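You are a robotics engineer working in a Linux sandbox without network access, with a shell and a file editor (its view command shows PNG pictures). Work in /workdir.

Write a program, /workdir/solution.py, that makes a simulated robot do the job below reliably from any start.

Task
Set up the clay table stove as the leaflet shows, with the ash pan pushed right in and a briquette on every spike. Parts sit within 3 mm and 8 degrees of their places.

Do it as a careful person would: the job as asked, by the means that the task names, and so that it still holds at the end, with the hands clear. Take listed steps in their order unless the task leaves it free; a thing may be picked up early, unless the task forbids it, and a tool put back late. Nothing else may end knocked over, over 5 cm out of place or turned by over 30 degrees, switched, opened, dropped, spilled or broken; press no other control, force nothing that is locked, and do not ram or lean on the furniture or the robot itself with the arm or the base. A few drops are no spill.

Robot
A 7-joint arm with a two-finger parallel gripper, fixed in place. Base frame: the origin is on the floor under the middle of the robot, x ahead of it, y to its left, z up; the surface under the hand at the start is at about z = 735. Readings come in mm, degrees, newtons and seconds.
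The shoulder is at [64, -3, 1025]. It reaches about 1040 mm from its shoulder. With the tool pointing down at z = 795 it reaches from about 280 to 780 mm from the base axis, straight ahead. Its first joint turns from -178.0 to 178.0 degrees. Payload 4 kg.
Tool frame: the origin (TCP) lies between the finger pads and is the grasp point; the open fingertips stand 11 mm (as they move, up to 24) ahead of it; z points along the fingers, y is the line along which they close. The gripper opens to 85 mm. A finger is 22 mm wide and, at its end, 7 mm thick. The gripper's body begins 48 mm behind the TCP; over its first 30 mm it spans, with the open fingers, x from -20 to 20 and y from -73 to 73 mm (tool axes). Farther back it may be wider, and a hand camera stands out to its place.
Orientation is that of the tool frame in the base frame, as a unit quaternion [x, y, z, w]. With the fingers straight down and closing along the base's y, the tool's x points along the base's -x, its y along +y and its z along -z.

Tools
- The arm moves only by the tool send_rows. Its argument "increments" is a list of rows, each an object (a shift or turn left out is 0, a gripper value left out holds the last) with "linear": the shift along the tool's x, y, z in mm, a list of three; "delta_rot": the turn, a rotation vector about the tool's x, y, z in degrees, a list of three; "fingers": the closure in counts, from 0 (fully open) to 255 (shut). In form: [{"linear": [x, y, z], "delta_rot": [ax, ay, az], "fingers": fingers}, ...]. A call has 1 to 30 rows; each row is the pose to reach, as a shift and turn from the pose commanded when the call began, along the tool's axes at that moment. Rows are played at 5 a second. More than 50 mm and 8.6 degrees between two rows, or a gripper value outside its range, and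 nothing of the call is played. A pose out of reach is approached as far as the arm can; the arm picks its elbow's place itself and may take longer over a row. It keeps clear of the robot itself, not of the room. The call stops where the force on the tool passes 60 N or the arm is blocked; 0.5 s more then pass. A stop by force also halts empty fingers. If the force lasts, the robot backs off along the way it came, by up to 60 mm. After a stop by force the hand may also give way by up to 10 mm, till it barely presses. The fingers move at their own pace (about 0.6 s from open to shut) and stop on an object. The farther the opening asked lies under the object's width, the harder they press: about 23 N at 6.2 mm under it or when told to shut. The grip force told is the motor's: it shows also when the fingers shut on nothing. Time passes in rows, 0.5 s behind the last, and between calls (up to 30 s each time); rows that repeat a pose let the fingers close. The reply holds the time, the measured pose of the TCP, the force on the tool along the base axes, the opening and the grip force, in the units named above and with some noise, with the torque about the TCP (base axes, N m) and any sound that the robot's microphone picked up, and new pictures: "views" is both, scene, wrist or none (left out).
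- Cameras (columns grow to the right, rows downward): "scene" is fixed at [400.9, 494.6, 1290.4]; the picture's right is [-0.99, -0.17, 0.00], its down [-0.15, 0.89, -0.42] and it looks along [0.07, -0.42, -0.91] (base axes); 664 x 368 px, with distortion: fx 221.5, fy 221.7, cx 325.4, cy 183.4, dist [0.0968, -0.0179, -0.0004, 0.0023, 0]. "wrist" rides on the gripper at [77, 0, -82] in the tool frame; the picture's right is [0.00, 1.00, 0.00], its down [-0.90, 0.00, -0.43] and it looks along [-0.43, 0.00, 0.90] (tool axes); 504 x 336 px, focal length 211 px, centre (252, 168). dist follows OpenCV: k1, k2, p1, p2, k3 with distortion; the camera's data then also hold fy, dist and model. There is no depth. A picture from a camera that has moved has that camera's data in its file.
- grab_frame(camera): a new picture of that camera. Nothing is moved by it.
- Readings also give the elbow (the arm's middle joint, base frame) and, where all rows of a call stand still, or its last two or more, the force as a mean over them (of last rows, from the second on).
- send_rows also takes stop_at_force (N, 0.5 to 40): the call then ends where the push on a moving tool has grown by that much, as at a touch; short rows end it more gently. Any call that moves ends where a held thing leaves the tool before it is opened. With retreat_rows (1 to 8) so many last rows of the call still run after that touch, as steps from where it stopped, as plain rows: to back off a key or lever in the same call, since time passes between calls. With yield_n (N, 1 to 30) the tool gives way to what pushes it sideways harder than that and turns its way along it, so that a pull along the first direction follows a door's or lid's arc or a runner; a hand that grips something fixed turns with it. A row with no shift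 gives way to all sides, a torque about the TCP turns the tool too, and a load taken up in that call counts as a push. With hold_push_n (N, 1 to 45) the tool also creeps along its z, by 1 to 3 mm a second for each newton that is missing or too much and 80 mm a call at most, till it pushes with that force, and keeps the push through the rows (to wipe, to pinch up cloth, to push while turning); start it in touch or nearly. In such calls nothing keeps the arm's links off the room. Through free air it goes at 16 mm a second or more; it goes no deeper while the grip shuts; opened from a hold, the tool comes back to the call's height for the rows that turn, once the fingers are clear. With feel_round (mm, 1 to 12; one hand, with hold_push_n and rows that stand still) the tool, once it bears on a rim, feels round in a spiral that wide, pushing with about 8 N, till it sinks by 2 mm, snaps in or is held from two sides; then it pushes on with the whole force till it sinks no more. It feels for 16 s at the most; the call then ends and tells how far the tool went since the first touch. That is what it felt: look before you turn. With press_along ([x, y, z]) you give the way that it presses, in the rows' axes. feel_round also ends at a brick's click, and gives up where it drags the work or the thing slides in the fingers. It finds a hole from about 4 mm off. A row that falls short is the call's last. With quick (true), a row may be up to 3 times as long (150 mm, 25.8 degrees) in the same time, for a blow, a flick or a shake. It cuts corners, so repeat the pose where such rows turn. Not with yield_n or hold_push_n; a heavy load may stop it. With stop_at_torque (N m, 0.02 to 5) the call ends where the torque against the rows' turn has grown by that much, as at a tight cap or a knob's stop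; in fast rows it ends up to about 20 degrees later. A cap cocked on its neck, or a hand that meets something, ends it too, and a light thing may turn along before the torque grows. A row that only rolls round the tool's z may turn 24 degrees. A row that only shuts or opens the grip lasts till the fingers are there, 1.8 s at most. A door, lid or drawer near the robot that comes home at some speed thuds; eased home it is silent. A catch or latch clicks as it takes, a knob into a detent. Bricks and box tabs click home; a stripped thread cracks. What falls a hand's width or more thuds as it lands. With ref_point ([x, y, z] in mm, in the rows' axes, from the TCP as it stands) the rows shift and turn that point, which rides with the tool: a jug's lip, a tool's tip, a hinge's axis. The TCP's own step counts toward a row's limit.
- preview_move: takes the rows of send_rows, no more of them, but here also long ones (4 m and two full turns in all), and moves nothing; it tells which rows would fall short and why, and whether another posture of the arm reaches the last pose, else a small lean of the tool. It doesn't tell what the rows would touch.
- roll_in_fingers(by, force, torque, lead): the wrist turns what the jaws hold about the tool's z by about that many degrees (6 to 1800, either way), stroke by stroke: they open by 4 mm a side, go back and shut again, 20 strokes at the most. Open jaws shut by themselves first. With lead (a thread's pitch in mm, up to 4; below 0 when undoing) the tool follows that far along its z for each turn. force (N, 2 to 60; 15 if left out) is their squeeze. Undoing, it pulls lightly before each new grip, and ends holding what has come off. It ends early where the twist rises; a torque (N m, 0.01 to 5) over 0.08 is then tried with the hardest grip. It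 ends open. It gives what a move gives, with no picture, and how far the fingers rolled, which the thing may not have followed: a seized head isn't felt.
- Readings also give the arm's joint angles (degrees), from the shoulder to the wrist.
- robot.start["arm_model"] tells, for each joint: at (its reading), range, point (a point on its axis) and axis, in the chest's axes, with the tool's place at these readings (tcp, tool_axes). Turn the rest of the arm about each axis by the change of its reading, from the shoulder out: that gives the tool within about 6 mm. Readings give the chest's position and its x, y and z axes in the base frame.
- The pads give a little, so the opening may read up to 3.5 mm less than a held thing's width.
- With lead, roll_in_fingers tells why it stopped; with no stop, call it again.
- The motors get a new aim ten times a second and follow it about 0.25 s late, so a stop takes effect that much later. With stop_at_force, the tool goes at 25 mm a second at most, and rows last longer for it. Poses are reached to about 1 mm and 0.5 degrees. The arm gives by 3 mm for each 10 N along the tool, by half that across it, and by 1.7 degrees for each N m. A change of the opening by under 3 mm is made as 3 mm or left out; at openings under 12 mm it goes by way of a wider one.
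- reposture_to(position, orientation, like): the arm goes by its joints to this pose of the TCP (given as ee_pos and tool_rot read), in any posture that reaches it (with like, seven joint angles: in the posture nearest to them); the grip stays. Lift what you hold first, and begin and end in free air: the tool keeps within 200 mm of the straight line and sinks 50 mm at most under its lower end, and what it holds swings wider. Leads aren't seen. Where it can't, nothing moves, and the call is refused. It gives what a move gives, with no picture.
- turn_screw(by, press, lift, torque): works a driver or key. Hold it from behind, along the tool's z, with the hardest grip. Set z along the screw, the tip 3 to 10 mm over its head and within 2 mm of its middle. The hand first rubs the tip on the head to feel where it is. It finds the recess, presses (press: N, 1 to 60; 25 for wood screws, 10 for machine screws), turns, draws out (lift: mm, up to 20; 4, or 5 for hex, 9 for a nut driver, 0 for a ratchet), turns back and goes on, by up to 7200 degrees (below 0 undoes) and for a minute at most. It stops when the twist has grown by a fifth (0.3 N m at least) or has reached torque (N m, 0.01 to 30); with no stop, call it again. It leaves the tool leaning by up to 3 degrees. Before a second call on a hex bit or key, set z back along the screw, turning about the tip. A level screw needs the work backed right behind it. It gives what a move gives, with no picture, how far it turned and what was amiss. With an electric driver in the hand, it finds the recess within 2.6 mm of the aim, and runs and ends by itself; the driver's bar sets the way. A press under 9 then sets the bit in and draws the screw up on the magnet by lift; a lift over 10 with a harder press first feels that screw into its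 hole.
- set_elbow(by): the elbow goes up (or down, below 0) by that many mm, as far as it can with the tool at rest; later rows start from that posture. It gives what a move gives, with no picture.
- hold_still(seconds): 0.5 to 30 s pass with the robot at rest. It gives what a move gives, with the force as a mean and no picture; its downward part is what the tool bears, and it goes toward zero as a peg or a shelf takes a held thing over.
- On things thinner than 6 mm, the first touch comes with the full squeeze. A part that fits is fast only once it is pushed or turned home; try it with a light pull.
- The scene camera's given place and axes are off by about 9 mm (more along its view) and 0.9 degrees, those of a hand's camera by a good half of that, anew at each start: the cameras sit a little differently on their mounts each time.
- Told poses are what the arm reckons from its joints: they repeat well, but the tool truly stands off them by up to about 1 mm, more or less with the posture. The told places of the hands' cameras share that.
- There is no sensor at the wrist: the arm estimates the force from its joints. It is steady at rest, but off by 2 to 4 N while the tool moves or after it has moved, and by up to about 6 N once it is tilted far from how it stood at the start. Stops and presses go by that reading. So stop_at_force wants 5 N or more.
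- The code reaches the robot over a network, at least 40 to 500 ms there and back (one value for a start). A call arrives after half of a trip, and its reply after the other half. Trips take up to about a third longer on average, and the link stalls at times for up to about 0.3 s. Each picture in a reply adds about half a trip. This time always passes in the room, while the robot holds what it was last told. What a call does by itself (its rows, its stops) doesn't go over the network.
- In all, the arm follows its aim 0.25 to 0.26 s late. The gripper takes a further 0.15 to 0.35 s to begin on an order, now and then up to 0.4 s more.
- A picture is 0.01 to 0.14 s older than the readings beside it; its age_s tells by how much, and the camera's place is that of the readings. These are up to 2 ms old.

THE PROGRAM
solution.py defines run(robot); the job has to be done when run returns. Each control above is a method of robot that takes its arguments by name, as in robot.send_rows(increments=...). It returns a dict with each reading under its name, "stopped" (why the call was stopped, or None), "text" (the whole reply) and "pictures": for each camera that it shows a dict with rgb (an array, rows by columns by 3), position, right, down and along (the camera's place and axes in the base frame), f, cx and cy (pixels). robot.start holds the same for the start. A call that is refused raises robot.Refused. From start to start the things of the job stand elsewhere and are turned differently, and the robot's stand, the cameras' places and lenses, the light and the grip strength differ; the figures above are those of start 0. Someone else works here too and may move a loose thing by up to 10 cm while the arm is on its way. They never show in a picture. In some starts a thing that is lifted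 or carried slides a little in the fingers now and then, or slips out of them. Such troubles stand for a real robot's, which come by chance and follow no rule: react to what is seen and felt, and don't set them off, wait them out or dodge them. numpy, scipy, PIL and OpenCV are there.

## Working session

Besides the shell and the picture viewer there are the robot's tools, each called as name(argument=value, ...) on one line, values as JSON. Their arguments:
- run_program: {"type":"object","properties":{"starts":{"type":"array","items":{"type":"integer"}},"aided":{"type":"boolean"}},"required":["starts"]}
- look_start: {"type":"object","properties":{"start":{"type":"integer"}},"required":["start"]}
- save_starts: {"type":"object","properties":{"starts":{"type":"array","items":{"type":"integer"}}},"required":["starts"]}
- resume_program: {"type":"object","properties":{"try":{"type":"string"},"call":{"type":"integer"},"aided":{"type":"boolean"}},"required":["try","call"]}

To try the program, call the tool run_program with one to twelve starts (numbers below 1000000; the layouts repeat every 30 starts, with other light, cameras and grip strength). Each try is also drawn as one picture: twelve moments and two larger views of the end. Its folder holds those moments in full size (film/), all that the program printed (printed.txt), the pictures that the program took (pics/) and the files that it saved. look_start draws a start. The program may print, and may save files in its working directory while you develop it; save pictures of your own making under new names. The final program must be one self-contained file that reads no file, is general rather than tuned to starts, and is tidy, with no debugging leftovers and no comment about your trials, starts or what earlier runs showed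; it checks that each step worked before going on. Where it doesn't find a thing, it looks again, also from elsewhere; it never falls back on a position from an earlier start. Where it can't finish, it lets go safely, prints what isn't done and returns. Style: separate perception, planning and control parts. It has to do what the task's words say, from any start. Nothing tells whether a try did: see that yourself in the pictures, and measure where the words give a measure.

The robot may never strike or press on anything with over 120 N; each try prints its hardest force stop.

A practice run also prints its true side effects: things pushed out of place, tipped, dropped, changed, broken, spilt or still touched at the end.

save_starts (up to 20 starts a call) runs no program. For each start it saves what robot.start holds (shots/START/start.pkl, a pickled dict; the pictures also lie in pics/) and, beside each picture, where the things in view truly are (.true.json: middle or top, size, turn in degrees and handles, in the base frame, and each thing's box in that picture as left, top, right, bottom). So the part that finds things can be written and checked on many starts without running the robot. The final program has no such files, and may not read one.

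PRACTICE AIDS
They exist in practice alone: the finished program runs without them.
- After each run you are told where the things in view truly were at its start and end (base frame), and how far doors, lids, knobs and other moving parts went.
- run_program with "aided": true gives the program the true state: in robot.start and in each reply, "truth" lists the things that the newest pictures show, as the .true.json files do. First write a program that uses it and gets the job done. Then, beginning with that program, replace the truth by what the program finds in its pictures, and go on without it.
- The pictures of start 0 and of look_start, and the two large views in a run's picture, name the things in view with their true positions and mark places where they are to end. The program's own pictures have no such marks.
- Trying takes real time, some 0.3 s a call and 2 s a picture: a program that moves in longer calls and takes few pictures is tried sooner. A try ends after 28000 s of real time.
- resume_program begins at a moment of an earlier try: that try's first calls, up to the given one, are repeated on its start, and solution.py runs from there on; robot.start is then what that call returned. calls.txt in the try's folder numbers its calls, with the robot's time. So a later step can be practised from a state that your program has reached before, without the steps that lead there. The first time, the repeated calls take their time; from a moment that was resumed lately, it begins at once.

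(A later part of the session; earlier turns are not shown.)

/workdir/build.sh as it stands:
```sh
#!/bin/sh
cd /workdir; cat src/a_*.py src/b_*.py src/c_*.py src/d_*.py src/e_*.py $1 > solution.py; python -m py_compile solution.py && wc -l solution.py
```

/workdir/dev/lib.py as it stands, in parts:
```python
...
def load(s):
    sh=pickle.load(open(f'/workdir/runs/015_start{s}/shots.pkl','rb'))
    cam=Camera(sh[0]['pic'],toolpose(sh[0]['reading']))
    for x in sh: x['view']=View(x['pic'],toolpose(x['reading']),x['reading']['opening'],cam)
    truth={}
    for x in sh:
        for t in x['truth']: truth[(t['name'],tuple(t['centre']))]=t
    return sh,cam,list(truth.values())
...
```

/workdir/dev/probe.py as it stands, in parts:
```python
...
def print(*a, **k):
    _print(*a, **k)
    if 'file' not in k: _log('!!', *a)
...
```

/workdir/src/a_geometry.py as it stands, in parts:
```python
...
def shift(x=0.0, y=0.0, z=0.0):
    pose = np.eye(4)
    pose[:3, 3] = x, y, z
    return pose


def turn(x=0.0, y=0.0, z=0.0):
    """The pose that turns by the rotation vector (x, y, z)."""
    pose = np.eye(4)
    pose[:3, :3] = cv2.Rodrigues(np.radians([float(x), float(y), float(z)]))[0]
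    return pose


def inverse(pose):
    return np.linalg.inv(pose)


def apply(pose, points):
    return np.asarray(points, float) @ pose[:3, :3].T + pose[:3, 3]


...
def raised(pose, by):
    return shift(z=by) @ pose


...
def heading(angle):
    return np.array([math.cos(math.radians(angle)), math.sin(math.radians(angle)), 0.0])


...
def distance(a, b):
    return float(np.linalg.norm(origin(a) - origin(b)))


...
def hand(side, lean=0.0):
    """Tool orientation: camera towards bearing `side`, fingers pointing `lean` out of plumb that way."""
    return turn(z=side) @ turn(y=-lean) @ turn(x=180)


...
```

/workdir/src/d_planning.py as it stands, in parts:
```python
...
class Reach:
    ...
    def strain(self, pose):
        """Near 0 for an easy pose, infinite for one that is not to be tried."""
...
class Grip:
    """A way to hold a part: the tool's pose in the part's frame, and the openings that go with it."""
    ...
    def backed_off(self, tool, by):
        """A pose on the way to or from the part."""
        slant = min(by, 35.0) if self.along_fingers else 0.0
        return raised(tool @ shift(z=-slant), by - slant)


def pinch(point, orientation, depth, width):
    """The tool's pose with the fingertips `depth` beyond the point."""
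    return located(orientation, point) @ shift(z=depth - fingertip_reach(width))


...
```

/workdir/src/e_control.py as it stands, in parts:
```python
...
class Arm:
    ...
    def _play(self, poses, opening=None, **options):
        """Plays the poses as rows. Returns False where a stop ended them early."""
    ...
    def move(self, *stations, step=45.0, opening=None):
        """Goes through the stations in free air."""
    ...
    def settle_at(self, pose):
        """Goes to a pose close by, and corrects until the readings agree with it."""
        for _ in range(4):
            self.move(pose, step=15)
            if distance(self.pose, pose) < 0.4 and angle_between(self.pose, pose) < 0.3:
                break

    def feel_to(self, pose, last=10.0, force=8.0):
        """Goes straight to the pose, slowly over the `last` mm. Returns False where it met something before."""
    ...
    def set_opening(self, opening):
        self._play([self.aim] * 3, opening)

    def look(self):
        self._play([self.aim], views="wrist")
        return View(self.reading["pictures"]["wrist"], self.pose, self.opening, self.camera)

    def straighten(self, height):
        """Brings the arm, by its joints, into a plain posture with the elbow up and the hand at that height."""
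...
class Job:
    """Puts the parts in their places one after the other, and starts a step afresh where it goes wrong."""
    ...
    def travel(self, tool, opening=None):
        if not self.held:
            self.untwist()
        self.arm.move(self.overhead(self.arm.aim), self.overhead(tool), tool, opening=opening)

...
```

```bash
cd /workdir; cat src/c_perception.py
```

```text
# =============================================================================
# Perception
# =============================================================================

class Camera:
    """The hand camera's place on the tool, shared by all its pictures so that it can be refined later."""

    def __init__(self, picture, tool):
        told = shift(*picture["position"])
        axes = np.array([picture["right"], picture["down"], picture["along"]]).T
        told[:3, :3] = Rotation.from_matrix(axes).as_matrix()
        self.told = self.mount = inverse(tool) @ told


class View:
    """A picture of the hand camera, with the hand as it stood."""

    def __init__(self, picture, tool, opening, camera):
        self.image = picture["rgb"].astype(np.float32)
        self.focal, self.middle = picture["f"], np.array([picture["cx"], picture["cy"]]) - 0.5
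        self.size = np.array(self.image.shape[1::-1])
        self.camera = camera
        self.hand = Thing(fingers_shape(round(opening)), tool)
        steps = np.diff(cv2.blur(self.image, (1, 3)), axis=1)
        self.grain = max(0.6, float(np.percentile(np.sqrt((steps ** 2).mean(2)), 35)))

    @property
    def pose(self):
        return self.hand.pose @ self.camera.mount

    def project(self, points):
        seen = apply(inverse(self.pose), points)
        return seen[:, :2] / np.maximum(seen[:, 2:], 1.0) * self.focal + self.middle

    def shows(self, points, thing, blockers):
        """Which points of the thing are in the picture and not hidden by the hand or the blockers."""
        pixels, eye = self.project(points), origin(self.pose)
        shown = ((pixels > 3) & (pixels < self.size - 4)).all(1)
        sight = thing.centre - eye
        for blocker, shrink in [(self.hand, -1.0)] + [(blocker, 0.4) for blocker in blockers]:
            offset = blocker.centre - eye
            miss = offset - sight * np.clip(offset @ sight / (sight @ sight), 0, 1)
            if shown.any() and np.linalg.norm(miss) < blocker.shape.radius + thing.shape.radius:
                local = inverse(blocker.pose)
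                shown[shown] = ~blocker.shape.hides(apply(local, points[shown]), apply(local, eye), shrink)
        return shown

    def sample(self, pixels):
        pixels = pixels.astype(np.float32)
        return cv2.remap(self.image, pixels[..., 0], pixels[..., 1], cv2.INTER_CUBIC, borderMode=cv2.BORDER_REPLICATE)

    def nearest_edges(self, pixels, normals, span):
        """For each pixel, the offset along its normal of the likeliest edge, and how distinct that is (0 to 1)."""
        offsets = np.arange(-span - 1, span + 1.01, 0.5)
        probes = pixels[:, None] + offsets[:, None] * normals[:, None]
        along = (normals[:, ::-1] * [-1, 1])[:, None]
        profiles = sum(self.sample(probes + k * along) for k in (-1, 0, 1)) / 3
        slope = np.sqrt(((profiles[:, 2:] - profiles[:, :-2]) ** 2).mean(2))
        peaks = (slope[:, 1:-1] >= slope[:, :-2]) & (slope[:, 1:-1] > slope[:, 2:])
        offsets = offsets[2:-2]
        merit = peaks * np.sqrt(slope[:, 1:-1]) * np.exp(-0.85 * (offsets / span) ** 2)
        best, rows = merit.argmax(1), np.arange(len(pixels))
        before, peak, after = (slope[rows, best + k] for k in range(3))
        offset = offsets[best] + 0.25 * (before - after) / np.minimum(before - 2 * peak + after, -1e-6)
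        distinct = np.clip((peak / self.grain - 1.5) / 3, 0, 1) * peaks[rows, best]
        return np.clip(offset, -span - 1, span + 1), distinct

    def match(self, thing, others, span):
        """Pairs the thing's visible contours with edges in the picture."""
        contours = thing.shape.contours(apply(inverse(thing.pose), origin(self.pose)))
        points, directions = apply(thing.pose, contours[:, :3]), contours[:, 3:] @ thing.pose[:3, :3].T
        shown = self.shows(points, thing, [thing, *others])
        if not shown.any():
            return None
        points, pixels = points[shown], self.project(points[shown])
        tangents = self.project(points + 0.1 * directions[shown]) - pixels
        normals = tangents[:, ::-1] * [-1, 1] / np.linalg.norm(tangents, axis=1, keepdims=True).clip(1e-9)
        offsets, distinct = self.nearest_edges(pixels, normals, span)
        seen = apply(inverse(self.pose), points)
        slopes = np.c_[normals, -(normals * seen[:, :2]).sum(1) / seen[:, 2]] * self.focal / seen[:, 2:]
        return Match(points, slopes @ self.pose[:3, :3].T, offsets, distinct)

    def overhead(self, height, area):
        """The picture as a map of the level plane at that height, and where that map is valid."""
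        plane = np.array([[area.cell, 0, area.LOW[0]], [0, area.cell, area.LOW[1]], [0, 0, height], [0, 0, 1]])
        lens = np.array([[self.focal, 0, self.middle[0]], [0, self.focal, self.middle[1]], [0, 0, 1]])
        warp = lens @ (inverse(self.pose) @ plane)[:3]
        free = np.ones(self.image.shape[:2], np.uint8)
        for solid in self.hand.shape.solids:
            outline = cv2.convexHull(self.project(apply(self.hand.pose, solid)).clip(-4000, 4000).astype(np.int32))
            cv2.fillConvexPoly(free, outline, 0)
        free = cv2.erode(free, np.ones((9, 9), np.uint8), borderValue=0)
        flags = cv2.INTER_LINEAR | cv2.WARP_INVERSE_MAP
        return (cv2.warpPerspective(self.image, warp, area.size, flags=flags),
                cv2.warpPerspective(free, warp, area.size, flags=flags))


@dataclass
class Match:
    """Contour points, how their pixels move across the edge per mm, and where the picture has that edge."""
    points: np.ndarray
    slopes: np.ndarray
    offsets: np.ndarray
    distinct: np.ndarray

    def rows(self, frame):
        """How the pixels move with a shift and a turn of the points in that frame."""
        slopes, arms = self.slopes @ frame[:3, :3], apply(inverse(frame), self.points)
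        return np.c_[slopes, np.radians(np.cross(arms, slopes))]


def robust_step(rows, matches, span, spread, taken):
    """The step that best explains the matches, outliers aside, with the total kept near zero by `spread`."""
    rows, stiffness = np.vstack(rows), (0.6 / np.maximum(spread, 1e-4)) ** 2
    offsets = np.concatenate([match.offsets for match in matches])
    weights = np.concatenate([match.distinct for match in matches])
    step = np.zeros(len(spread))
    for _ in range(5):
        weighted = rows.T * weights / (1 + (4 * (offsets - rows @ step) / span) ** 2)
        step = np.linalg.solve(weighted @ rows + np.diag(stiffness), weighted @ offsets - stiffness * taken)
    return step


def small_motion(step):
    return shift(*step[:3]) @ turn(*step[3:])


WIDE_SPANS, NEAR_SPANS = (8, 6, 4, 3, 2, 1.5, 1.5), (4, 3, 2, 1.5, 1.5)
ON_A_SURFACE = (10, 10, 0.2, 0.05, 0.05, 10)
IN_A_SEAT = (3, 3, 0.3, 0.3, 0.3, 3)
UPRIGHT_ANYWHERE = (10, 10, 10, 0.05, 0.05, 10)
ANY_WAY = (10, 10, 10, 10, 10, 10)

# Shares of a contour that a picture must confirm. Mirroring steel and black on black show only faintly.
ABSENT, FAINT, BELIEVED, CONFIRMED = 0.33, 0.46, 0.53, 0.6


def fit(thing, views, others, spread, spans=NEAR_SPANS, frame=None):
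    """The thing moved so that its contours meet the pictures' edges.

    `spread` tells how far it may shift and turn along the axes of `frame` (the base's, at its middle).
    """
    frame = shift(*thing.centre) if frame is None else frame
    fitted, taken = Thing(thing.shape, thing.pose), np.zeros(6)
    for span in spans:
        matches = [match for view in views if (match := view.match(fitted, others, span))]
        if not matches:
            break
        taken += robust_step([match.rows(frame) for match in matches], matches, span, spread, taken)
        fitted.pose = frame @ small_motion(taken) @ inverse(frame) @ thing.pose
    return rated(fitted, views, others)


def rated(thing, views, others):
    """Notes how many of the thing's contour points are in view, and the share that the pictures confirm."""
    matches = [match for view in views if (match := view.match(thing, others, 1.5))]
    votes = [match.distinct * np.exp(-(match.offsets / 0.8) ** 2) for match in matches]
    thing.shown = sum(map(len, votes))
    thing.support = float(np.concatenate(votes).mean()) if thing.shown >= 20 else 0.0
    return thing


def evidence(thing):
    return (thing.support - 0.4) * math.sqrt(thing.shown)


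def off_colour(thing, views, others):
    """How far a briquette is from looking black, or a pan rest from looking like steel; 0 where it does."""
    if not thing.shape.is_small:
        return 0.0
    points = apply(thing.pose, 0.6 * thing.shape.corners + 0.4 * thing.shape.centre)
    pixels = [(view, view.project(points[view.shows(points, thing, others)])) for view in views]
    colours = np.vstack([np.zeros((1, 3))] + [view.sample(seen[None])[0] for view, seen in pixels if len(seen)])
    light = np.percentile(colours.max(1), 80)
    tint = np.percentile(np.ptp(colours, axis=1) / (colours.max(1) + 15), 70)
    return max(0.0, tint - 0.2) + max(0.0, light - 120 if thing.shape is BRIQUETTE else 110 - light) / 400


def likelier(expected, unexpected):
    """The expected fit, unless the other one is clearly better. Few contour points make for a weak case."""
    margin = 0.04 + 0.8 / math.sqrt(max(unexpected.shown, 1))
    return unexpected if unexpected.support > max(expected.support, ABSENT) + margin else expected


def calibrate(camera, stove, views):
    """Refines the camera's mount together with the stove's pose, from views of the stove from several sides."""
    frame, spread = shift(*stove.centre), np.array([20, 20, 10, 0.05, 0.05, 5, 6, 6, 6, 1, 1, 1])

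    def assume(taken):
        camera.mount = camera.told @ small_motion(taken[6:])
        return Thing(STOVE, frame @ small_motion(taken[:6]) @ inverse(frame) @ stove.pose)

    def refined(taken):
        for span in (12, 10, 8, *WIDE_SPANS):
            guess = assume(taken)
            pairs = [(match, view.pose) for view in views if (match := view.match(guess, [], span))]
            rows = [np.c_[match.rows(frame), -match.rows(eye)] for match, eye in pairs]
            if rows:
                taken = taken + robust_step(rows, [match for match, _ in pairs], span, spread * (1.5 / span) ** 2, taken)
        return taken

    starts = [np.zeros(12), *(side * 7 * np.eye(12)[axis] for axis in (6, 7, 8) for side in (1, -1))]
    best = max(map(refined, starts), key=lambda taken: evidence(rated(assume(taken), views, [])))
    return rated(assume(best), views, [])


class EdgeMap:
    """Edge directions of some views, laid out on level planes, in which outlines are looked for."""

    LOW, HIGH = np.array([250.0, -500.0]), np.array([1000.0, 900.0])

    def __init__(self, views, cell=2.0):
        self.views, self.cell = views, cell
        self.size = tuple(fft.next_fast_len(int(length / cell)) for length in self.HIGH - self.LOW)
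        self.layers = {}

    def _layer(self, height):
        if height not in self.layers:
            total, cover = 0.0, 0.0
            for view in self.views:
                image, valid = view.overhead(height, self)
                image = cv2.GaussianBlur(image, (0, 0), 0.8)
                dx, dy = (cv2.Sobel(image, cv2.CV_32F, *order, scale=1 / 8) for order in ((1, 0), (0, 1)))
                doubled = (dx * dx - dy * dy).mean(2) + 2j * (dx * dy).mean(2)
                total = total + valid * doubled / ((dx * dx + dy * dy).mean(2) + (2.5 * view.grain) ** 2)
                cover = cover + valid
            self.layers[height] = fft.fft2((total / np.maximum(cover, 1)).astype(np.complex64))
        return self.layers[height]

    def _agreement(self, samples):
        """How well the edges fit these samples of level contours, for every shift of them across the map."""
        heights = np.round(samples[:, 2] / 3) * 3
        spectrum, count = 0.0, 0
        for height in np.unique(heights):
            chosen = samples[heights == height]
            if len(chosen) >= 0.15 * len(samples):
                stencil = np.zeros(self.size[::-1], np.complex64)
                column, row = np.round(chosen[:, :2] / self.cell).astype(int).T
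                np.add.at(stencil, (row % self.size[1], column % self.size[0]), -(chosen[:, 3] + 1j * chosen[:, 4]) ** 2)
                spectrum = spectrum + self._layer(height) * fft.fft2(stencil).conj()
                count += len(chosen)
        return fft.ifft2(spectrum).real / count

    def _likeness(self, shape, pose):
        """How well the shape's outline from above fits. Edges must run both ways, so that long lines don't count."""
        eye = apply(inverse(pose), [0.0, 0.0, 1e4])
        contours = shape.contours(eye)
        contours = contours[~shape.hides(contours[:, :3] + 1.5 * pose[2, :3], eye, -0.1)]
        samples = np.c_[apply(pose, contours[:, :3]), contours[:, 3:] @ pose[:3, :3].T]
        level, lengthwise = np.abs(samples[:, 5]) < 0.4, np.abs(contours[:, 3]) > 0.7
        first, second = (self._agreement(samples[level & way]) for way in (lengthwise, ~lengthwise))
        return np.sqrt(first.clip(0) * second.clip(0))

    def propose(self, shape, poses, count):
        """The best places for the shape, each in the best of the given poses (which stand at x = y = 0)."""
        best, choice = np.full(self.size[::-1], -1.0), np.zeros(self.size[::-1], int)
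        for index, pose in enumerate(poses):
            likeness = self._likeness(shape, pose)
            choice[likeness > best] = index
            best = np.maximum(best, likeness)
        proposals = []
        for _ in range(count):
            row, column = np.unravel_index(best.argmax(), best.shape)
            place = self.LOW + self.cell * np.array([column, row])
            proposals.append(Thing(shape, shift(*place) @ poses[choice[row, column]]))
            cv2.circle(best, (int(column), int(row)), int(16 / self.cell), -1.0, -1)
        return proposals


UPRIGHT, ON_ITS_SIDE, UPSIDE_DOWN = turn(), turn(x=90), turn(x=180)

# For each part: the ways it can lie, each with the turns about the vertical that are worth trying.
ATTITUDES = {
    GRILL_PAN: [(UPRIGHT, [0])],
    GRATE: [(UPRIGHT, range(0, 60, 4))],
    ASH_PAN: [(UPRIGHT, range(0, 360, 4))],
    BRIQUETTE: [(UPRIGHT, range(0, 60, 12)), (ON_ITS_SIDE, range(0, 180, 10))],
    REST: [(UPRIGHT, [0]), (UPSIDE_DOWN, [0]), (ON_ITS_SIDE, range(0, 180, 15))],
}


def resting(shape, orientation, level):
    """The pose with that orientation in which the shape lies on the level, centred over x = y = 0."""
    middle, lowest = apply(orientation, shape.centre), apply(orientation, shape.corners)[:, 2].min()
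    return shift(-middle[0], -middle[1], level - lowest) @ orientation


def turned(thing, rotation):
    """The thing turned about its middle, along its own axes."""
    return Thing(thing.shape, thing.pose @ shift(*thing.shape.centre) @ rotation @ shift(*-thing.shape.centre))


def standing(thing):
    """A briquette, which is alike at both ends, with its upper end as its top."""
    if thing.shape is BRIQUETTE and tilt(thing.pose) > 90:
        return replace(thing, pose=turned(thing, UPSIDE_DOWN).pose)
    return thing


def with_socket_found(rest, views, others):
    """The pan rest with its socket at the end where the views show it."""
    ways = [rest, replace(rest, pose=turned(rest, UPSIDE_DOWN).pose)]
    sockets = [fit(Thing(REST_SOCKET, way.pose), views, others, (0.5, 0.5, 0.5, 1, 1, 1), (2, 1.5)) for way in ways]
    return ways[int(np.argmax([socket.support if socket.shown >= 20 else BELIEVED for socket in sockets]))]


def with_handles_found(pan, views, others):
    """The grill pan, turned until the slots in its dome meet the pictures, then slot by slot until its handles do."""
    starts = [turned(pan, turn(z=share * SLOT_PITCH)) for share in (0, 1 / 3, -1 / 3)]
    pan = max((fit(start, views, others, IN_A_SEAT) for start in starts), key=evidence)
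    ways = [turned(pan, turn(z=angle)) for angle in range(0, 180, SLOT_PITCH)]
    best = max(ways, key=lambda way: evidence(rated(Thing(PAN_HANDLES, way.pose), views, others)))
    return rated(best, views, others)


def facings(stove, views):
    """The stove, fitted once for each way that its six-sided mouth can face."""
    return [fit(Thing(STOVE, stove.pose @ turn(z=angle)), views, [], UPRIGHT_ANYWHERE) for angle in range(0, 360, 60)]


def find_stove(views, level):
    """The stove's rough pose in all its facings, from whichever view shows it best: the views need not agree."""
    poses = [shift(z=level) @ turn(z=angle) for angle in range(0, 180, 6)]
    fits = {fit(stove, [view], [], UPRIGHT_ANYWHERE, WIDE_SPANS): view
            for view in views for stove in EdgeMap([view], cell=3.0).propose(STOVE, poses, 2)}
    best = max(fits, key=evidence)
    return facings(best, [fits[best]])


# How parts give in the fingers: the spread of a fit along the tool's axes, and the axis about which they droop.
SITTING_FAST = ((0.6, 0.5, 1.2, 0.3, 0.6, 0.5), None)
DROOPING = {GRILL_PAN: ((0.6, 0.3, 1.2, 2, 0.02, 0.3), (1, 0, 0)), ASH_PAN: ((0.6, 0.3, 1.2, 0.1, 3, 0.3), (0, 1, 0))}


def find_in_hand(shape, grasp, view, others):
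    """A held thing as the view shows it. `grasp` is its pose in the tool frame as last known."""
    pads = view.hand.pose @ shift(z=12)
    spread, axis = DROOPING.get(shape, SITTING_FAST)
    droops = [turn(*angle * np.array(axis)) for angle in range(-6, 7, 2)] if axis else [turn()]

    def best(asides, depths, turns):
        starts = [Thing(shape, pads @ shift(x=aside, z=depth) @ rotation @ shift(z=-12) @ grasp)
                  for aside, depth, rotation in itertools.product(asides, depths, turns)]
        return max((fit(start, [view], others, spread, WIDE_SPANS[1:], pads) for start in starts), key=evidence)

    found = likelier(best([0], [0], droops), best([0], (-4, 4, 8, 12, 16), droops))
    if found.support < FAINT:
        found = likelier(found, best((-10, -5, 0, 5, 10), (-5, 0, 6, 12), [turn(y=y) for y in range(-20, 21, 10)]))
    return found


class Scene:
    """What is known of the bench: the stove on its board, the parts in place, and the loose ones."""

    def __init__(self, stove):
        self.stove = stove
        self.board = Thing(BOARD, stove.pose @ shift(-32, 0, -BOARD_THICKNESS))
        self.bounds = [self.board, Thing(TABLE, stove.pose), Thing(BACKDROP, stove.pose)]
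        self.level = stove.pose[2, 3]
        self.placed, self.loose, self.refuted = {}, [], []

    def things(self, without=None):
        return [thing for thing in [self.stove, *self.placed.values(), *self.loose] if thing is not without]

    def obstacles(self, without=None):
        return self.things(without) + self.bounds

    @property
    def top(self):
        return max(thing.corners[:, 2].max() for thing in self.things())

    def on_board(self, points):
        return self.board.gaps(np.c_[points[:, :2], np.full(len(points), self.level - 5)]) < 0

    def missing(self, shape):
        return KIT[shape] - sum(thing.shape is shape for thing in self.things())

    def _tipped(self, thing):
        """The thing as it would lie across the board's edge, with one end on the table."""
        for angle in (3.5, 7):
            slope = shift(*thing.centre) @ turn(*-angle * self.board.pose[:3, 1]) @ shift(*-thing.centre) @ thing.pose
            lowest = apply(slope, thing.shape.corners)[:, 2].min()
            yield Thing(thing.shape, raised(slope, self.level - BOARD_THICKNESS - lowest))

    def _sightings(self, shape, edge_map):
        """Fits of the shape to whatever looks like it on the board or on the table."""
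        others, views = self.things(), edge_map.views
        for (attitude, angles), drop in itertools.product(ATTITUDES[shape], (0, BOARD_THICKNESS)):
            poses = [resting(shape, turn(z=angle) @ attitude, self.level - drop) for angle in angles]
            for proposal in edge_map.propose(shape, poses, 2 * self.missing(shape) + (10 if shape.is_small else 2)):
                over = self.on_board(proposal.corners)
                if over.any() if drop == 0 else not over.all():
                    yield fit(proposal, views, others, ON_A_SURFACE)
                if not shape.is_small:
                    yield fit(proposal, views, others, ANY_WAY, WIDE_SPANS)
                if over.any() and not over.all():
                    yield from (fit(start, views, others, ANY_WAY) for start in self._tipped(proposal))

    def _is_free(self, thing):
        return (all(thing.gap_to(other) > -4 for other in self.things())
                and all(thing.gap_to(bound) > -6 for bound in self.bounds))

    def _credit(self, thing, views):
        """How far a sighting is believed: less where little of it shows, or where it lies oddly."""
        doubt = 4 / max(thing.shown, 1) + off_colour(thing, views, self.things()) + 0.03 * (tilt(thing.pose) > 1)
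        refuted = any(other.shape is thing.shape and distance(other.pose, thing.pose) < 8 for other in self.refuted)
        return thing.support - doubt - 0.08 * refuted

    def find_loose(self, views, hints=()):
        """Looks for all parts that are not in place. `hints` are things worth checking where they are said to be."""
        self.loose = []
        edge_map = EdgeMap(views)
        for shape in KIT:
            if not self.missing(shape):
                continue
            fits = [thing for thing in self._sightings(shape, edge_map) if thing.support > BELIEVED]
            credits = {thing: self._credit(thing, views) for thing in fits}
            for hint in hints:
                if hint.shape is shape and (thing := self.locate(hint, views)).shown > 60:
                    credits[thing] = self._credit(thing, views) + BELIEVED - FAINT
            for thing in sorted(credits, key=credits.get, reverse=True):
                if self.missing(shape) and credits[thing] > BELIEVED and self._is_free(thing):
                    thing = with_handles_found(thing, views, self.things()) if shape is GRILL_PAN else standing(thing)
                    self.loose.append(thing)

    def locate(self, thing, views):
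        """A thing that should be about there. It takes several views to tell that it lies another way."""
        others = self.things(thing)
        found = fit(thing, views, others, IN_A_SEAT, WIDE_SPANS[1:])
        return likelier(found, fit(thing, views, others, ANY_WAY, WIDE_SPANS)) if len(views) > 1 else found

    def settle(self, thing, views):
        """Works out from close views how a small thing lies. Forgets it if it isn't there."""
        self.loose.remove(thing)
        others = self.things()
        starts = [turned(thing, turn(z=roll) @ turn(x=pitch))
                  for roll in ((0, 20, 40) if thing.shape is BRIQUETTE else (0, 90)) for pitch in (0, 15, -15)]
        free = max((fit(start, views, others, ANY_WAY, WIDE_SPANS) for start in starts), key=evidence)
        found = likelier(fit(thing, views, others, ON_A_SURFACE, WIDE_SPANS), free)
        if found.support > FAINT:
            self.loose.append(with_socket_found(found, views, others) if thing.shape is REST else standing(found))
        else:
            self.refuted.append(thing)

    def follow(self, thing, view):
        """Updates a loose thing from a close view. False where it, or one next to it, is not where it was."""
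        found = fit(thing, [view], self.things(thing), ON_A_SURFACE, WIDE_SPANS[1:])
        excuses = (thing.shape is REST) + (distance(found.pose, thing.pose) < 2.5)
        if found.support < (CONFIRMED, FAINT, ABSENT)[excuses]:
            self.refuted.append(thing)
            return False
        thing.pose = found.pose
        for other in self.loose:
            if other is not thing and other.gap_to(thing) < 60:
                seen = fit(other, [view], self.things(other), ON_A_SURFACE)
                if seen.shown > 40 and seen.support < ABSENT:
                    return False
        return True

    def seated(self, thing, views):
        """A part on the stove, as the views show it relative to the stove."""
        found = self.locate(thing, views)
        if thing.shape is GRILL_PAN:
            found = with_handles_found(found, views, self.things(thing))
        others = [found, *(other for other in self.placed.values() if other is not thing)]
        found.pose = inverse(self.drift(views, others)) @ found.pose
        return found

    def lacks_stove(self, views, others):
        """Whether the views show that the stove is not where it was."""
        seen = fit(self.stove, views, others, IN_A_SEAT)
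        return seen.shown > 80 and (seen.support < ABSENT or distance(seen.pose, self.stove.pose) > 4)

    def move_stove(self, stove):
        """Takes the stove's new pose, and the parts in it along."""
        for thing in self.placed.values():
            thing.pose = stove.pose @ inverse(self.stove.pose) @ thing.pose
        self.stove = stove

    def drift(self, views, others):
        """How far the stove appears shifted in these views, which tells the arm's error in their postures."""
        seen = fit(self.stove, views, others, (0.7, 0.7, 0.15, 0.01, 0.01, 0.05), NEAR_SPANS[1:])
        return shift(*(origin(seen.pose) - origin(self.stove.pose))) if seen.support > CONFIRMED else shift()
```

```bash
cd /workdir; ls shots/0/pics; python - <<'E'
import json,glob
for f in sorted(glob.glob('shots/0/pics/*.true.json'))[:1]:
    d=json.load(open(f))
    for t in (d if isinstance(d,list) else d.get('things',d)):
        if 'grill' in str(t) or 'ash' in str(t) or 'grate' in str(t): print(t)
E
cat dev/probe.py; cat dev/chk.py; ls runs | tail -12
```

```text
000_scene.json
000_scene.png
000_scene.true.json
000_wrist.json
000_wrist.png
000_wrist.true.json
{'name': 'ash pan', 'centre': [540.0, 111.0, 760.0], 'size': [94.0, 197.0, 31.0], 'yaw': 0.0, 'tilt': 0, 'foot_top_z': [745.0, 776.0], 'box': [281, 106, 323, 167]}
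{'name': 'spiked grate', 'centre': [702.0, 59.0, 776.0], 'size': [162.0, 187.0, 62.0], 'yaw': -60.0, 'tilt': 0, 'foot_top_z': [745.0, 807.0], 'box': [224, 92, 286, 137]}
{'name': 'domed grill pan', 'centre': [635.0, 660.0, 775.0], 'size': [290.0, 252.0, 60.0], 'yaw': -90.0, 'tilt': 0, 'foot_top_z': [745.0, 805.0], 'box': [104, 275, 255, 377]}


# ---- development probe ----
import pickle, time as _time
np.set_printoptions(precision=1, suppress=True, linewidth=200)
_LOG = open('log.txt', 'w')
_J = [None]
def _log(*a):
    t = _J[0].arm.reading['t'] if _J[0] else 0
    print(f'[{t:6.1f} c{_N[0]}]', *a, file=_LOG, flush=True)
_N = [0]; _VIEWS = []
_print = print
def print(*a, **k):
    _print(*a, **k)
    if 'file' not in k: _log('!!', *a)
def _wrap(cls, name, after):
    f = getattr(cls, name) if cls else globals()[name]
    def g(*a, **k):
        r = f(*a, **k); after(r, *a, **k); return r
    if cls: setattr(cls, name, g)
    else: globals()[name] = g
def _d(t): return f'{t.shape.name} {t.centre} tilt {tilt(t.pose):.1f} yaw {yaw(t.pose):.1f} sup {t.support:.2f}/{t.shown}'
def _truth(arm, t):
    T = [x for x in arm.reading.get('truth') or [] if t.shape.name in x['name']]
    if not T: return ''
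    x = min(T, key=lambda x: np.linalg.norm(t.centre - x['centre'])); return f" ERR {t.centre - x['centre']} tt {x['tilt']}"
class _Robot:
    def __init__(s, r): s._r = r; s.start = r.start; s.Refused = r.Refused
    def __getattr__(s, n):
        def f(**k):
            _N[0] += 1; r = getattr(s._r, n)(**k)
            extra = [l for l in r['text'].split('\n') if not l.startswith(('t:', 'ee_pos', 'tool_rot', 'contact_force', 'wrist_torque', 'opening', 'finger_force', 'joint angles', 'elbow', 'chest', 'joints allow', 'picture', 'wrist', 'truth', 'mean'))]
            if r['stopped'] or extra: _log('  reply', r['stopped'], r['ee_pos'], r['contact_force'], r['opening'], ' | '.join(extra)[:260])
            return r
        return f
def _looked(v, arm):
    _VIEWS.append(dict(image=arm.reading['pictures']['wrist'], tool=arm.pose, opening=arm.opening, mount=arm.camera.mount, truth=arm.reading.get('truth'), call=_N[0]))
_wrap(Arm, 'look', _looked)
_wrap(Job, '__init__', lambda r, j, robot: _J.__setitem__(0, j))
_wrap(Scene, 'find_loose', lambda r, s, *a: _log('found (v%d)' % (len(_VIEWS) - 1), _d(s.stove), *['\n      ' + _d(t) for t in s.loose]))
_wrap(Scene, 'follow', lambda r, s, t, v: _log('follow v%d' % (len(_VIEWS) - 1), r, _d(rated(t, [v], s.things(t))), _truth(_J[0].arm, t)))
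_wrap(Scene, 'seated', lambda r, s, t, v: _log('seated v%d' % (len(_VIEWS) - 1), _d(r), 'moved', r.centre - t.centre, _truth(_J[0].arm, r)))
_wrap(Scene, 'settle', lambda r, s, t, v: _log('settle v%d' % (len(_VIEWS) - 1), _d(t), '=>', 'gone' if t in s.refuted else _d(s.loose[-1]) + _truth(_J[0].arm, s.loose[-1])))
_wrap(Arm, 'straighten', lambda r, a, h: _log('straightened', a.reading['joint angles']))
_wrap(Scene, 'drift', lambda r, s, v, h: _log('   drift', origin(r)))
_wrap(Seat, 'is_filled', lambda r, s, t, **k: s.errors(t)[0] < 20 and _log('   errors', s.name, np.array(s.errors(t))))
def _inhand(r, shape, grasp, v, o):
    old = Thing(shape, v.hand.pose @ grasp); R = v.hand.pose[:3, :3]
    _log('in hand v%d' % (len(_VIEWS) - 1), f'{shape.name} sup {r.support:.2f}/{r.shown} slide', R.T @ (r.centre - old.centre), rotation_vector(inverse(v.hand.pose) @ r.pose @ inverse(old.pose) @ v.hand.pose), f'w {_J[0].arm.opening}', _truth(_J[0].arm, r))
_wrap(None, 'find_in_hand', _inhand)
_wrap(Planner, 'transfer', lambda r, *a, **k: _log('plan', r and (r.thing.shape.name, r.thing.centre, round(r.cost, 1), lean_and_side(r.thing.pose @ r.grip.tool), lean_and_side(r.goal @ r.grip.tool)[1], r.grip.opening)))
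_f = Job.let_go
_LAST = [None]
def _insp(r, j, seat, left):
    if seat.shape is GRILL_PAN and _LAST[0] is not None:
        tool, grip = _LAST[0]; nominal = tool @ inverse(grip.tool); g = np.linalg.norm(grip.tool[:2, 3]); out = apply(nominal, grip.tool[:3, 3]) - origin(nominal); a = bearing(out)
        _log('   pan: seen - nominal (towards grip, across, up)', apply(turn(z=-a), origin(r.pose) - origin(nominal)), 'seen - left', apply(turn(z=-a), origin(r.pose) - origin(left.pose)), 'nominal tilt', apply(turn(z=-a), nominal[:3, 2]) * 57.3)
_wrap(Job, 'inspect', _insp)
def _lg(j):
    _LAST[0] = j.arm.pose, j.grip
    _log('let go', j.held.shape.name, Thing(j.held.shape, j.arm.pose @ j.grasp).centre, j.arm.reading['contact_force'], j.arm.reading['joint angles']); return _f(j)
Job.let_go = _lg
_run = run
def run(robot):
    try: _run(_Robot(robot))
    finally:
        _log('end', _time.process_time()); pickle.dump(_VIEWS, open('views.pkl', 'wb'))
from lib import *
import re
for d in sorted(glob.glob(f'/workdir/runs/{sys.argv[1]}*')):
    V=pickle.load(open(d+'/views.pkl','rb'));log=open(d+'/log.txt').read();last={}
    S=None
    for x in V:
        for t in x['truth'] or []:
            if t['name']=='clay table stove': S=np.array(t['centre'][:2])
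    if S is None: continue
    sp={'ash pan':[(-38,0,772)],'spiked grate':[(0,0,822)],'short charcoal briquette':[(*s,822) for s in SPIKES],'pan rest':[(*s,858) for s in PINS],'domed grill pan':[(0,0,901)]}
    per={'ash pan':(360,-90),'spiked grate':(60,30),'short charcoal briquette':(60,30),'domed grill pan':(180,90)}
    for x in V:
        for t in x['truth'] or []:
            for i,p in enumerate(sp.get(t['name'],[])):
                e=np.array(t['centre'])-np.r_[S,0]-p
                if np.linalg.norm(e)<25: last[t['name'],i]=(np.linalg.norm(e),abs(wrap(t['yaw']-per[t['name']][1],per[t['name']][0])) if t['name'] in per else 0,t['tilt'])
    print(d[-11:],len(last),' '.join(f'{k[0].split()[-1][:3]}:{v[0]:.1f}/{v[1]:.0f}/{v[2]}' for k,v in last.items()),'letgo',len(re.findall('let go',log)),'str',len(re.findall('straightened',log)),'oor',len(re.findall('out of reach',log)))
023_start62
023_start69
024_start43
024_start45
024_start46
024_start47
025_start42
025_start46
026_start31
026_start46
027_start46
028_start46
```

```bash
cd /workdir; cat > dev/exp_pan.py <<'E'

# (kind, slope, tip height, opening, radial offset)
VARIANTS = [('A', 15, 4, 11, 0), ('A', 10, 4, 13, 0), ('C', 15, 4, 10, 0), ('C', 22, 5, 10, 0), ('W', 15, 4, 17, 0), ('W', 22, 4.5, 17, 0)]
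def run(robot):
    job = Job(robot); arm = job.arm
    arm.straighten(1075)
    def truth():
        arm.look(); return [t for t in arm.reading['truth'] if 'grill' in t['name']][0]
    t = [t for t in robot.start['truth'] if 'grill' in t['name']][0]
    def pose_of(t): return shift(*t['centre'][:2], 745) @ turn(z=t['yaw'] + 90)
    def state():
        t = truth(); c = apply(inverse(arm.pose), t['centre'])
        return t['tilt'], f"[w{arm.opening} y{c[1]:.0f} z{c[2]:.1f} t{t['tilt']}]"
    print(t)
    for kind, slope, height, opening, off in VARIANTS:
        try:
            pan = pose_of(t); grips = []
            for angle, way in itertools.product((0, 180) if kind != 'W' else (90, 270), (1, -1)):
                o = turn(z=angle) @ turn(y=slope) @ hand(90 * way)
                if kind == 'C':
                    r = 141.5 - (33 - height) * math.tan(math.radians(slope))
                else:
                    r = 119.8 - (17 - height) * math.tan(math.radians(slope))
                grips.append((angle, Grip(pinch((r + off) * heading(angle) + [0, 0, height], o, 0, 4), 4, 17, 17, along_fingers=True)))
            angle, grip = min(grips, key=lambda g: arm.reach.strain(pan @ g[1].tool))
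            tool = pan @ grip.tool
            job.travel(grip.backed_off(tool, 70), opening=opening)
            t = truth(); tool = pose_of(t) @ grip.tool
            arm.settle_at(grip.backed_off(tool, 38)); arm.settle_at(grip.backed_off(tool, 35)); ok = arm.feel_to(tool, last=35, force=8)
            short = distance(arm.pose, tool); f = arm.reading['contact_force']
            arm.set_opening(0); p0 = arm.pose
            out = [f'{kind} slope {slope} short {short:.1f} f {f} angle {angle} free {ok} F {arm.reading["finger_force"]}', state()[1]]
            arm.move(raised(p0, 30), step=12); out.append(state()[1])
            for k in range(4):
                arm.move(raised(p0, 150), raised(p0, 80), step=45); tl, s = state(); out.append(s)
                if tl > 13: break
            print(*out, arm.reading['contact_force'][2])
            arm.feel_to(raised(p0, 1), last=10, force=12); arm.set_opening(opening); arm.move(grip.backed_off(arm.aim, 35), step=8); arm.move(grip.backed_off(arm.aim, 35), step=20)
            t = truth(); print('    left', t['centre'], t['yaw'], t['tilt'])
        except Setback as s:
            print(kind, slope, 'failed', s); arm.set_opening(opening); arm.move(raised(arm.aim, 60)); t = truth()
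E
./build.sh dev/exp_pan.py; python - <<'E'
import json
d=json.load(open('/workdir/shots/16/pics/000_scene.true.json'))
print([t for t in d if 'grill' in t['name']])
E
```

```text
1721 solution.pyTraceback (most recent call last):
  File "<stdin>", line 3, in <module>
TypeError: string indices must be integers, not 'str'
```

run_program(starts=[46], aided=true)

```text
start 46: the program crashed; ended at 114 s after 60 calls; force stops 1, the hardest at 65 N; side effects: none; picture: runs/029_start46/film.png
truly, at the start (base frame, mm): ash pan middle [490.0, 161.0, 760.0], turned 0.0 degrees; spiked grate middle [652.0, 109.0, 776.0], turned -60.0 degrees; short charcoal briquette middle [455.0, -42.0, 771.0], turned -32.0 degrees; short charcoal briquette middle [545.0, -46.0, 771.0], turned -79.0 degrees; short charcoal briquette middle [615.0, -46.0, 771.0], turned -68.0 degrees; short charcoal briquette middle [685.0, -46.0, 771.0], turned -57.0 degrees; short charcoal briquette middle [470.0, 24.0, 771.0], turned -46.0 degrees; short charcoal briquette middle [538.0, 19.0, 771.0], turned -35.0 degrees; pan rest middle [381.0, 579.0, 748.0], turned 128.0 degrees; pan rest middle [434.0, 482.0, 758.0], turned -144.0 degrees; pan rest middle [372.0, 196.0, 748.0], turned 76.0 degrees; domed grill pan middle [588.0, 649.0, 775.0], turned 0.0 degrees
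truly, at the end (base frame, mm): ash pan middle [490.0, 161.0, 760.0], turned 0.0 degrees; spiked grate middle [652.0, 109.0, 776.0], turned -60.0 degrees; short charcoal briquette middle [455.0, -42.0, 771.0], turned -32.0 degrees; short charcoal briquette middle [545.0, -46.0, 771.0], turned -79.0 degrees; short charcoal briquette middle [615.0, -46.0, 771.0], turned -68.0 degrees; short charcoal briquette middle [685.0, -46.0, 771.0], turned -57.0 degrees; short charcoal briquette middle [470.0, 24.0, 771.0], turned -46.0 degrees; short charcoal briquette middle [538.0, 19.0, 771.0], turned -35.0 degrees; pan rest middle [381.0, 579.0, 748.0], turned 128.0 degrees; pan rest middle [434.0, 482.0, 758.0], turned -144.0 degrees; pan rest middle [372.0, 196.0, 748.0], turned 76.0 degrees; domed grill pan middle [588.0, 642.0, 775.0], turned 2.0 degrees; clay table stove middle [622.0, 344.0, 801.0], turned -90.0 degrees; stove kit board middle [590.0, 344.0, 748.0], turned -90.0 degrees
{'name': 'domed grill pan', 'centre': [588.0, 649.0, 775.0], 'size': [290.0, 252.0, 60.0], 'yaw': 0.0, 'tilt': 0, 'foot_top_z': [745.0, 805.0]}
A slope 15 short 36.9 f [0.4, -0.5, -2.6] angle 180 free False F 16.6 [w0.0 y-116 z65.3 t0] [w0.0 y-108 z96.3 t0] [w0.0 y-96 z143.2 t0] [w0.0 y-96 z143.0 t0] [w0.0 y-95 z143.0 t0] [w0.0 y-96 z143.0 t0] 0.2
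    left [588.0, 649.0, 775.0] 0.0 0
A 10 failed a move was stopped (stopped in row 4: the held thing left the tool; the commanded pose is now the measured one)
C 15 failed a move was stopped (stopped in row 3: the force on the tool passed its limit at 65 N (the readings are from after the stop); the commanded pose is now the measured one)
C 22 failed the arm fell short of a pose
Traceback (most recent call last):
  File "solution.py", line 1709, in run
    arm.settle_at(grip.backed_off(tool, 38)); arm.settle_at(grip.backed_off(tool, 35)); ok = arm.feel_to(tool, last=35, force=8)
    ~~~~~~~~~~~~~^^^^^^^^^^^^^^^^^^^^^^^^^^^
  File "solution.py", line 1259, in settle_at
    self.move(pose, step=15)
    ~~~~~~~~~^^^^^^^^^^^^^^^
  File "solution.py", line 1251, in move
    if not self._play(poses + [last], opening):
           ~~~~~~~~~~^^^^^^^^^^^^^^^^^^^^^^^^^
  File "solution.py", line 1223, in _play
    raise OutOfReach("the arm fell short of a pose")
<run_path>.OutOfReach: the arm fell short of a pose

During handling of the above exception, another exception occurred:

Traceback (most recent call last):
  File "solution.py", line 1721, in run
    print(kind, slope, 'failed', s); arm.set_opening(opening); arm.move(raised(arm.aim, 60)); t = truth()
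                                                               ~~~~~~~~^^^^^^^^^^^^^^^^^^^^^
  File "solution.py", line 1251, in move
    if not self._play(poses + [last], opening):
           ~~~~~~~~~~^^^^^^^^^^^^^^^^^^^^^^^^^
  File "solution.py", line 1223, in _play
    raise OutOfReach("the arm fell short of a pose")
<run_path>.OutOfReach: the arm fell short of a pose
```

```bash
cd /workdir; sed -i "s/turn(z=t\['yaw'\] + 90)/turn(z=t['yaw'])/; s/else (90, 270)/else (135,)/" dev/exp_pan.py; ./build.sh dev/exp_pan.py
```

```text
1721 solution.py
```

run_program(starts=[46], aided=true)

```text
start 46: the program ran to its end; ended at 203 s after 104 calls; force stops 0; side effects: none; picture: runs/030_start46/film.png
truly, at the start (base frame, mm): ash pan middle [490.0, 161.0, 760.0], turned 0.0 degrees; spiked grate middle [652.0, 109.0, 776.0], turned -60.0 degrees; short charcoal briquette middle [455.0, -42.0, 771.0], turned -32.0 degrees; short charcoal briquette middle [545.0, -46.0, 771.0], turned -79.0 degrees; short charcoal briquette middle [615.0, -46.0, 771.0], turned -68.0 degrees; short charcoal briquette middle [685.0, -46.0, 771.0], turned -57.0 degrees; short charcoal briquette middle [470.0, 24.0, 771.0], turned -46.0 degrees; short charcoal briquette middle [538.0, 19.0, 771.0], turned -35.0 degrees; pan rest middle [381.0, 579.0, 748.0], turned 128.0 degrees; pan rest middle [434.0, 482.0, 758.0], turned -144.0 degrees; pan rest middle [372.0, 196.0, 748.0], turned 76.0 degrees; domed grill pan middle [588.0, 649.0, 775.0], turned 0.0 degrees
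truly, at the end (base frame, mm): ash pan middle [490.0, 160.0, 760.0], turned 0.0 degrees; spiked grate middle [652.0, 109.0, 776.0], turned -60.0 degrees; short charcoal briquette middle [455.0, -42.0, 771.0], turned -32.0 degrees; short charcoal briquette middle [545.0, -46.0, 771.0], turned -79.0 degrees; short charcoal briquette middle [615.0, -46.0, 771.0], turned -68.0 degrees; short charcoal briquette middle [685.0, -46.0, 771.0], turned -57.0 degrees; short charcoal briquette middle [470.0, 24.0, 771.0], turned -46.0 degrees; short charcoal briquette middle [538.0, 19.0, 771.0], turned -35.0 degrees; pan rest middle [381.0, 579.0, 748.0], turned 128.0 degrees; pan rest middle [434.0, 482.0, 758.0], turned -144.0 degrees; pan rest middle [372.0, 196.0, 748.0], turned 76.0 degrees; domed grill pan middle [589.0, 644.0, 775.0], turned -2.0 degrees; stove kit board middle [590.0, 344.0, 748.0], turned -90.0 degrees; clay table stove middle [622.0, 344.0, 801.0], turned -90.0 degrees
{'name': 'domed grill pan', 'centre': [588.0, 649.0, 775.0], 'size': [290.0, 252.0, 60.0], 'yaw': 0.0, 'tilt': 0, 'foot_top_z': [745.0, 805.0]}
A slope 15 short 32.2 f [1.7, 0.0, 2.7] angle 180 free False F 17.5 [w0.0 y118 z61.5 t0] [w0.0 y111 z90.2 t0] [w0.0 y102 z138.9 t0] [w0.0 y102 z140.3 t0] [w0.0 y102 z140.1 t0] [w0.0 y101 z139.7 t0] -2.4
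    left [588.0, 649.0, 775.0] 0.0 0
A 10 failed the arm fell short of a pose
C slope 15 short 17.6 f [0.1, -0.7, 0.3] angle 180 free False F 21.3 [w6.1 y133 z50.7 t0] [w5.7 y128 z66.4 t7] [w6.1 y116 z93.4 t17] -0.2
    left [589.0, 647.0, 775.0] -1.0 0
C slope 22 short 15.9 f [1.0, -0.5, 1.5] angle 180 free False F 20.5 [w6.1 y128 z65.8 t0] [w5.7 y121 z79.7 t7] [w5.7 y105 z104.4 t18] -1.9
    left [589.0, 644.0, 775.0] -2.0 0
W 15 failed the arm fell short of a pose
W 22 failed the arm fell short of a pose
```

```bash
cd /workdir; ls runs/024_start43; head -c 900 runs/024_start43/calls.txt; for d in runs/0*; do if [ -f $d/log.txt ]; then echo $d $(grep 'in hand.*grill' $d/log.txt | sed -E 's/.*slide \[[^]]*\] \[ *([-0-9.]+).* w ([0-9.]+).*/\1(\2)/' | head -6 | tr '\n' ' '); fi; done | awk 'NF>1'
```

```text
calls.txt
film
film.png
log.txt
pics
printed.txt
solution.py
views.pkl
1 7.6 s reposture_to
2 10.9 s send_rows
3 11.9 s send_rows
4 14.5 s send_rows
5 15.4 s send_rows
6 22.6 s send_rows
7 24.7 s send_rows
8 25.6 s send_rows
9 28.2 s send_rows
10 29.1 s send_rows
11 31.6 s send_rows
12 32.5 s send_rows
13 34.7 s send_rows
14 35.6 s send_rows
15 39.9 s send_rows
16 40.8 s send_rows
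17 45.9 s send_rows
18 46.8 s send_rows
19 48.6 s send_rows
20 49.5 s send_rows
21 54.6 s send_rows
22 55.5 s send_rows
23 76.0 s send_rows
24 78.3 s send_rows
25 79.2 s send_rows
26 80.5 s send_rows
27 81.7 s send_rows
28 82.8 s send_rows
29 83.9 s send_rows
30 87.8 s send_rows
31 89.7 s send_rows
32 91.5 s send_rows
33 93.8 s send_rows
34 95.5 s send_rows
35 96.4 s send_rows
36 103.3 s send_rows
37 105.6 s send_rows
38 106.5 s send_rows
39 109.2 s send_rows
40 110.1 s send_rows
41 117.3 s send_rows
42 119.5 s send_rows
43 120.4 s send_rows
44 123.0 s send_rows
45 123.9 s send_roruns/018_start30 -1.4(5.9) -0.(5.9)
runs/019_start32 0.3(6.1) -0.1(6.1)
runs/019_start55 -0.5(6.0) 0.(6.0)
runs/019_start89 1.3(6.1) 0.3(6.1) 0.3(6.1) -0.2(6.1)
runs/020_start36 0.7(5.9) -0.1(5.9) -0.7(5.9) 0.4(5.9) 0.4(5.9) 0.3(5.9)
runs/020_start37 0.1(4.0) -0.7(4.0) -0.5(4.0) -0.3(4.0)
runs/020_start38 1.4(7.2) 0.(6.8)
runs/020_start50 0.6(6.0) 0.2(6.0) 0.8(6.0) -0.1(6.0) -0.2(6.0) -0.1(6.0)
runs/020_start55 0.2(6.0) 0.1(6.0)
runs/021_start31 3.7(6.7) 0.7(6.7)
runs/021_start32 -1.4(6.1) -0.(6.1)
runs/021_start34 1.6(6.0) 0.2(6.0)
runs/021_start37 1.7(6.0) 0.(6.0)
runs/021_start39 -2.(4.0) 0.1(4.0) 1.4(5.9) 0.1(5.9)
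runs/021_start40 1.7(5.9) -0.(5.9)
runs/022_start42 6.3(7.1) 2.2(8.0) 4.2(9.2)
runs/022_start44 2.(6.1) 0.(6.1)
runs/023_start62 1.5(5.9) 0.(5.9)
runs/023_start69 -1.7(4.0) -2.(4.0) 2.3(6.0) 0.1(6.0)
runs/024_start43 -2.(4.1) -0.1(4.1) 2.(5.9) 0.1(5.9)
runs/024_start46 -0.3(7.6) 4.6(6.8) 6.6(8.4) 6.(7.6) -0.4(8.0) 5.8(7.6)
runs/024_start47 -2.1(4.0) -0.1(4.0) 1.4(5.9) -0.1(5.9)
```

```bash
cd /workdir; cat > dev/exp_pan.py <<'E'

VARIANTS = [30, 20, 40, 12, 0]
def run(robot):
    job = Job(robot); arm = job.arm
    arm.straighten(1075)
    def truth():
        arm.look(); return [t for t in arm.reading['truth'] if 'grill' in t['name']][0]
    t = [t for t in robot.start['truth'] if 'grill' in t['name']][0]
    def pose_of(t): return shift(*t['centre'][:2], 745) @ turn(z=t['yaw'])
    def state():
        t = truth(); c = apply(inverse(arm.pose), t['centre'])
        return t['tilt'], f"[w{arm.opening} y{c[1]:.0f} z{c[2]:.1f} t{t['tilt']}]"
    for tip in VARIANTS:
        try:
            pan = pose_of(t); grips = []
            for angle, way in itertools.product(np.r_[45:136:22.5, 225:316:22.5], (1, -1)):
                o = turn(z=angle) @ turn(y=15) @ hand(90 * way)
                if angle in (225, 247.5, 135, 112.5):
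                    grips.append((angle, Grip(pinch(116 * heading(angle) + [0, 0, 4], o, 0, 4), 4, 17, 17, along_fingers=True)))
            def tipped(pan, angle, by, up=0):
                f = pan @ turn(z=angle) @ shift(x=-118)
                return raised(f @ turn(y=-by) @ inverse(f) @ pan, up)
            angle, grip = min(grips, key=lambda g: arm.reach.strain(pan @ g[1].tool) + arm.reach.strain(tipped(pan, g[0], tip, 150) @ g[1].tool) + 5 * (g[0] == 247.5))
            tool = pan @ grip.tool
            job.travel(grip.backed_off(tool, 70), opening=17)
            t = truth(); pan = pose_of(t); tool = pan @ grip.tool
            arm.settle_at(grip.backed_off(tool, 35)); ok = arm.feel_to(tool, last=8, force=8)
            short = distance(arm.pose, tool)
            arm.set_opening(0); p0 = arm.pose
            out = [f'tip {tip} short {short:.1f} angle {angle} free {ok} F {arm.reading["finger_force"]}', state()[1]]
            shares = (1 - np.cos(np.linspace(0, np.pi, 16)[1:])) / 2
            arm._play([tipped(pan, angle, tip * s, 2 * s) @ grip.tool for s in shares]); out.append(state()[1])
            p1 = arm.aim
            arm.move(raised(p1, 30), step=12); out.append(state()[1])
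            for k in range(3):
                arm.move(raised(p1, 150), raised(p1, 80), step=45); tl, s = state(); out.append(s)
                if tl > tip + 13: break
            arm.move(raised(p1, 5), step=20); out.append('down' + state()[1])
            arm._play([tipped(pan, angle, tip * (1 - s), 7 - 4 * s) @ grip.tool for s in shares]); out.append(state()[1])
            print(*out, arm.reading['contact_force'][2])
            arm.feel_to(raised(p0, 0), last=10, force=8); arm.set_opening(17); arm.move(grip.backed_off(arm.aim, 35), step=12); arm.move(grip.backed_off(arm.aim, 35), step=20)
            t0, t = t, truth(); print('    left', np.subtract(t['centre'], t0['centre']), t['yaw'] - t0['yaw'], t['tilt'])
        except Setback as s:
            print(tip, 'failed', s); arm.set_opening(17); arm.move(raised(arm.aim, 60)); t = truth()
E
./build.sh dev/exp_pan.py
```

```text
1724 solution.py
```

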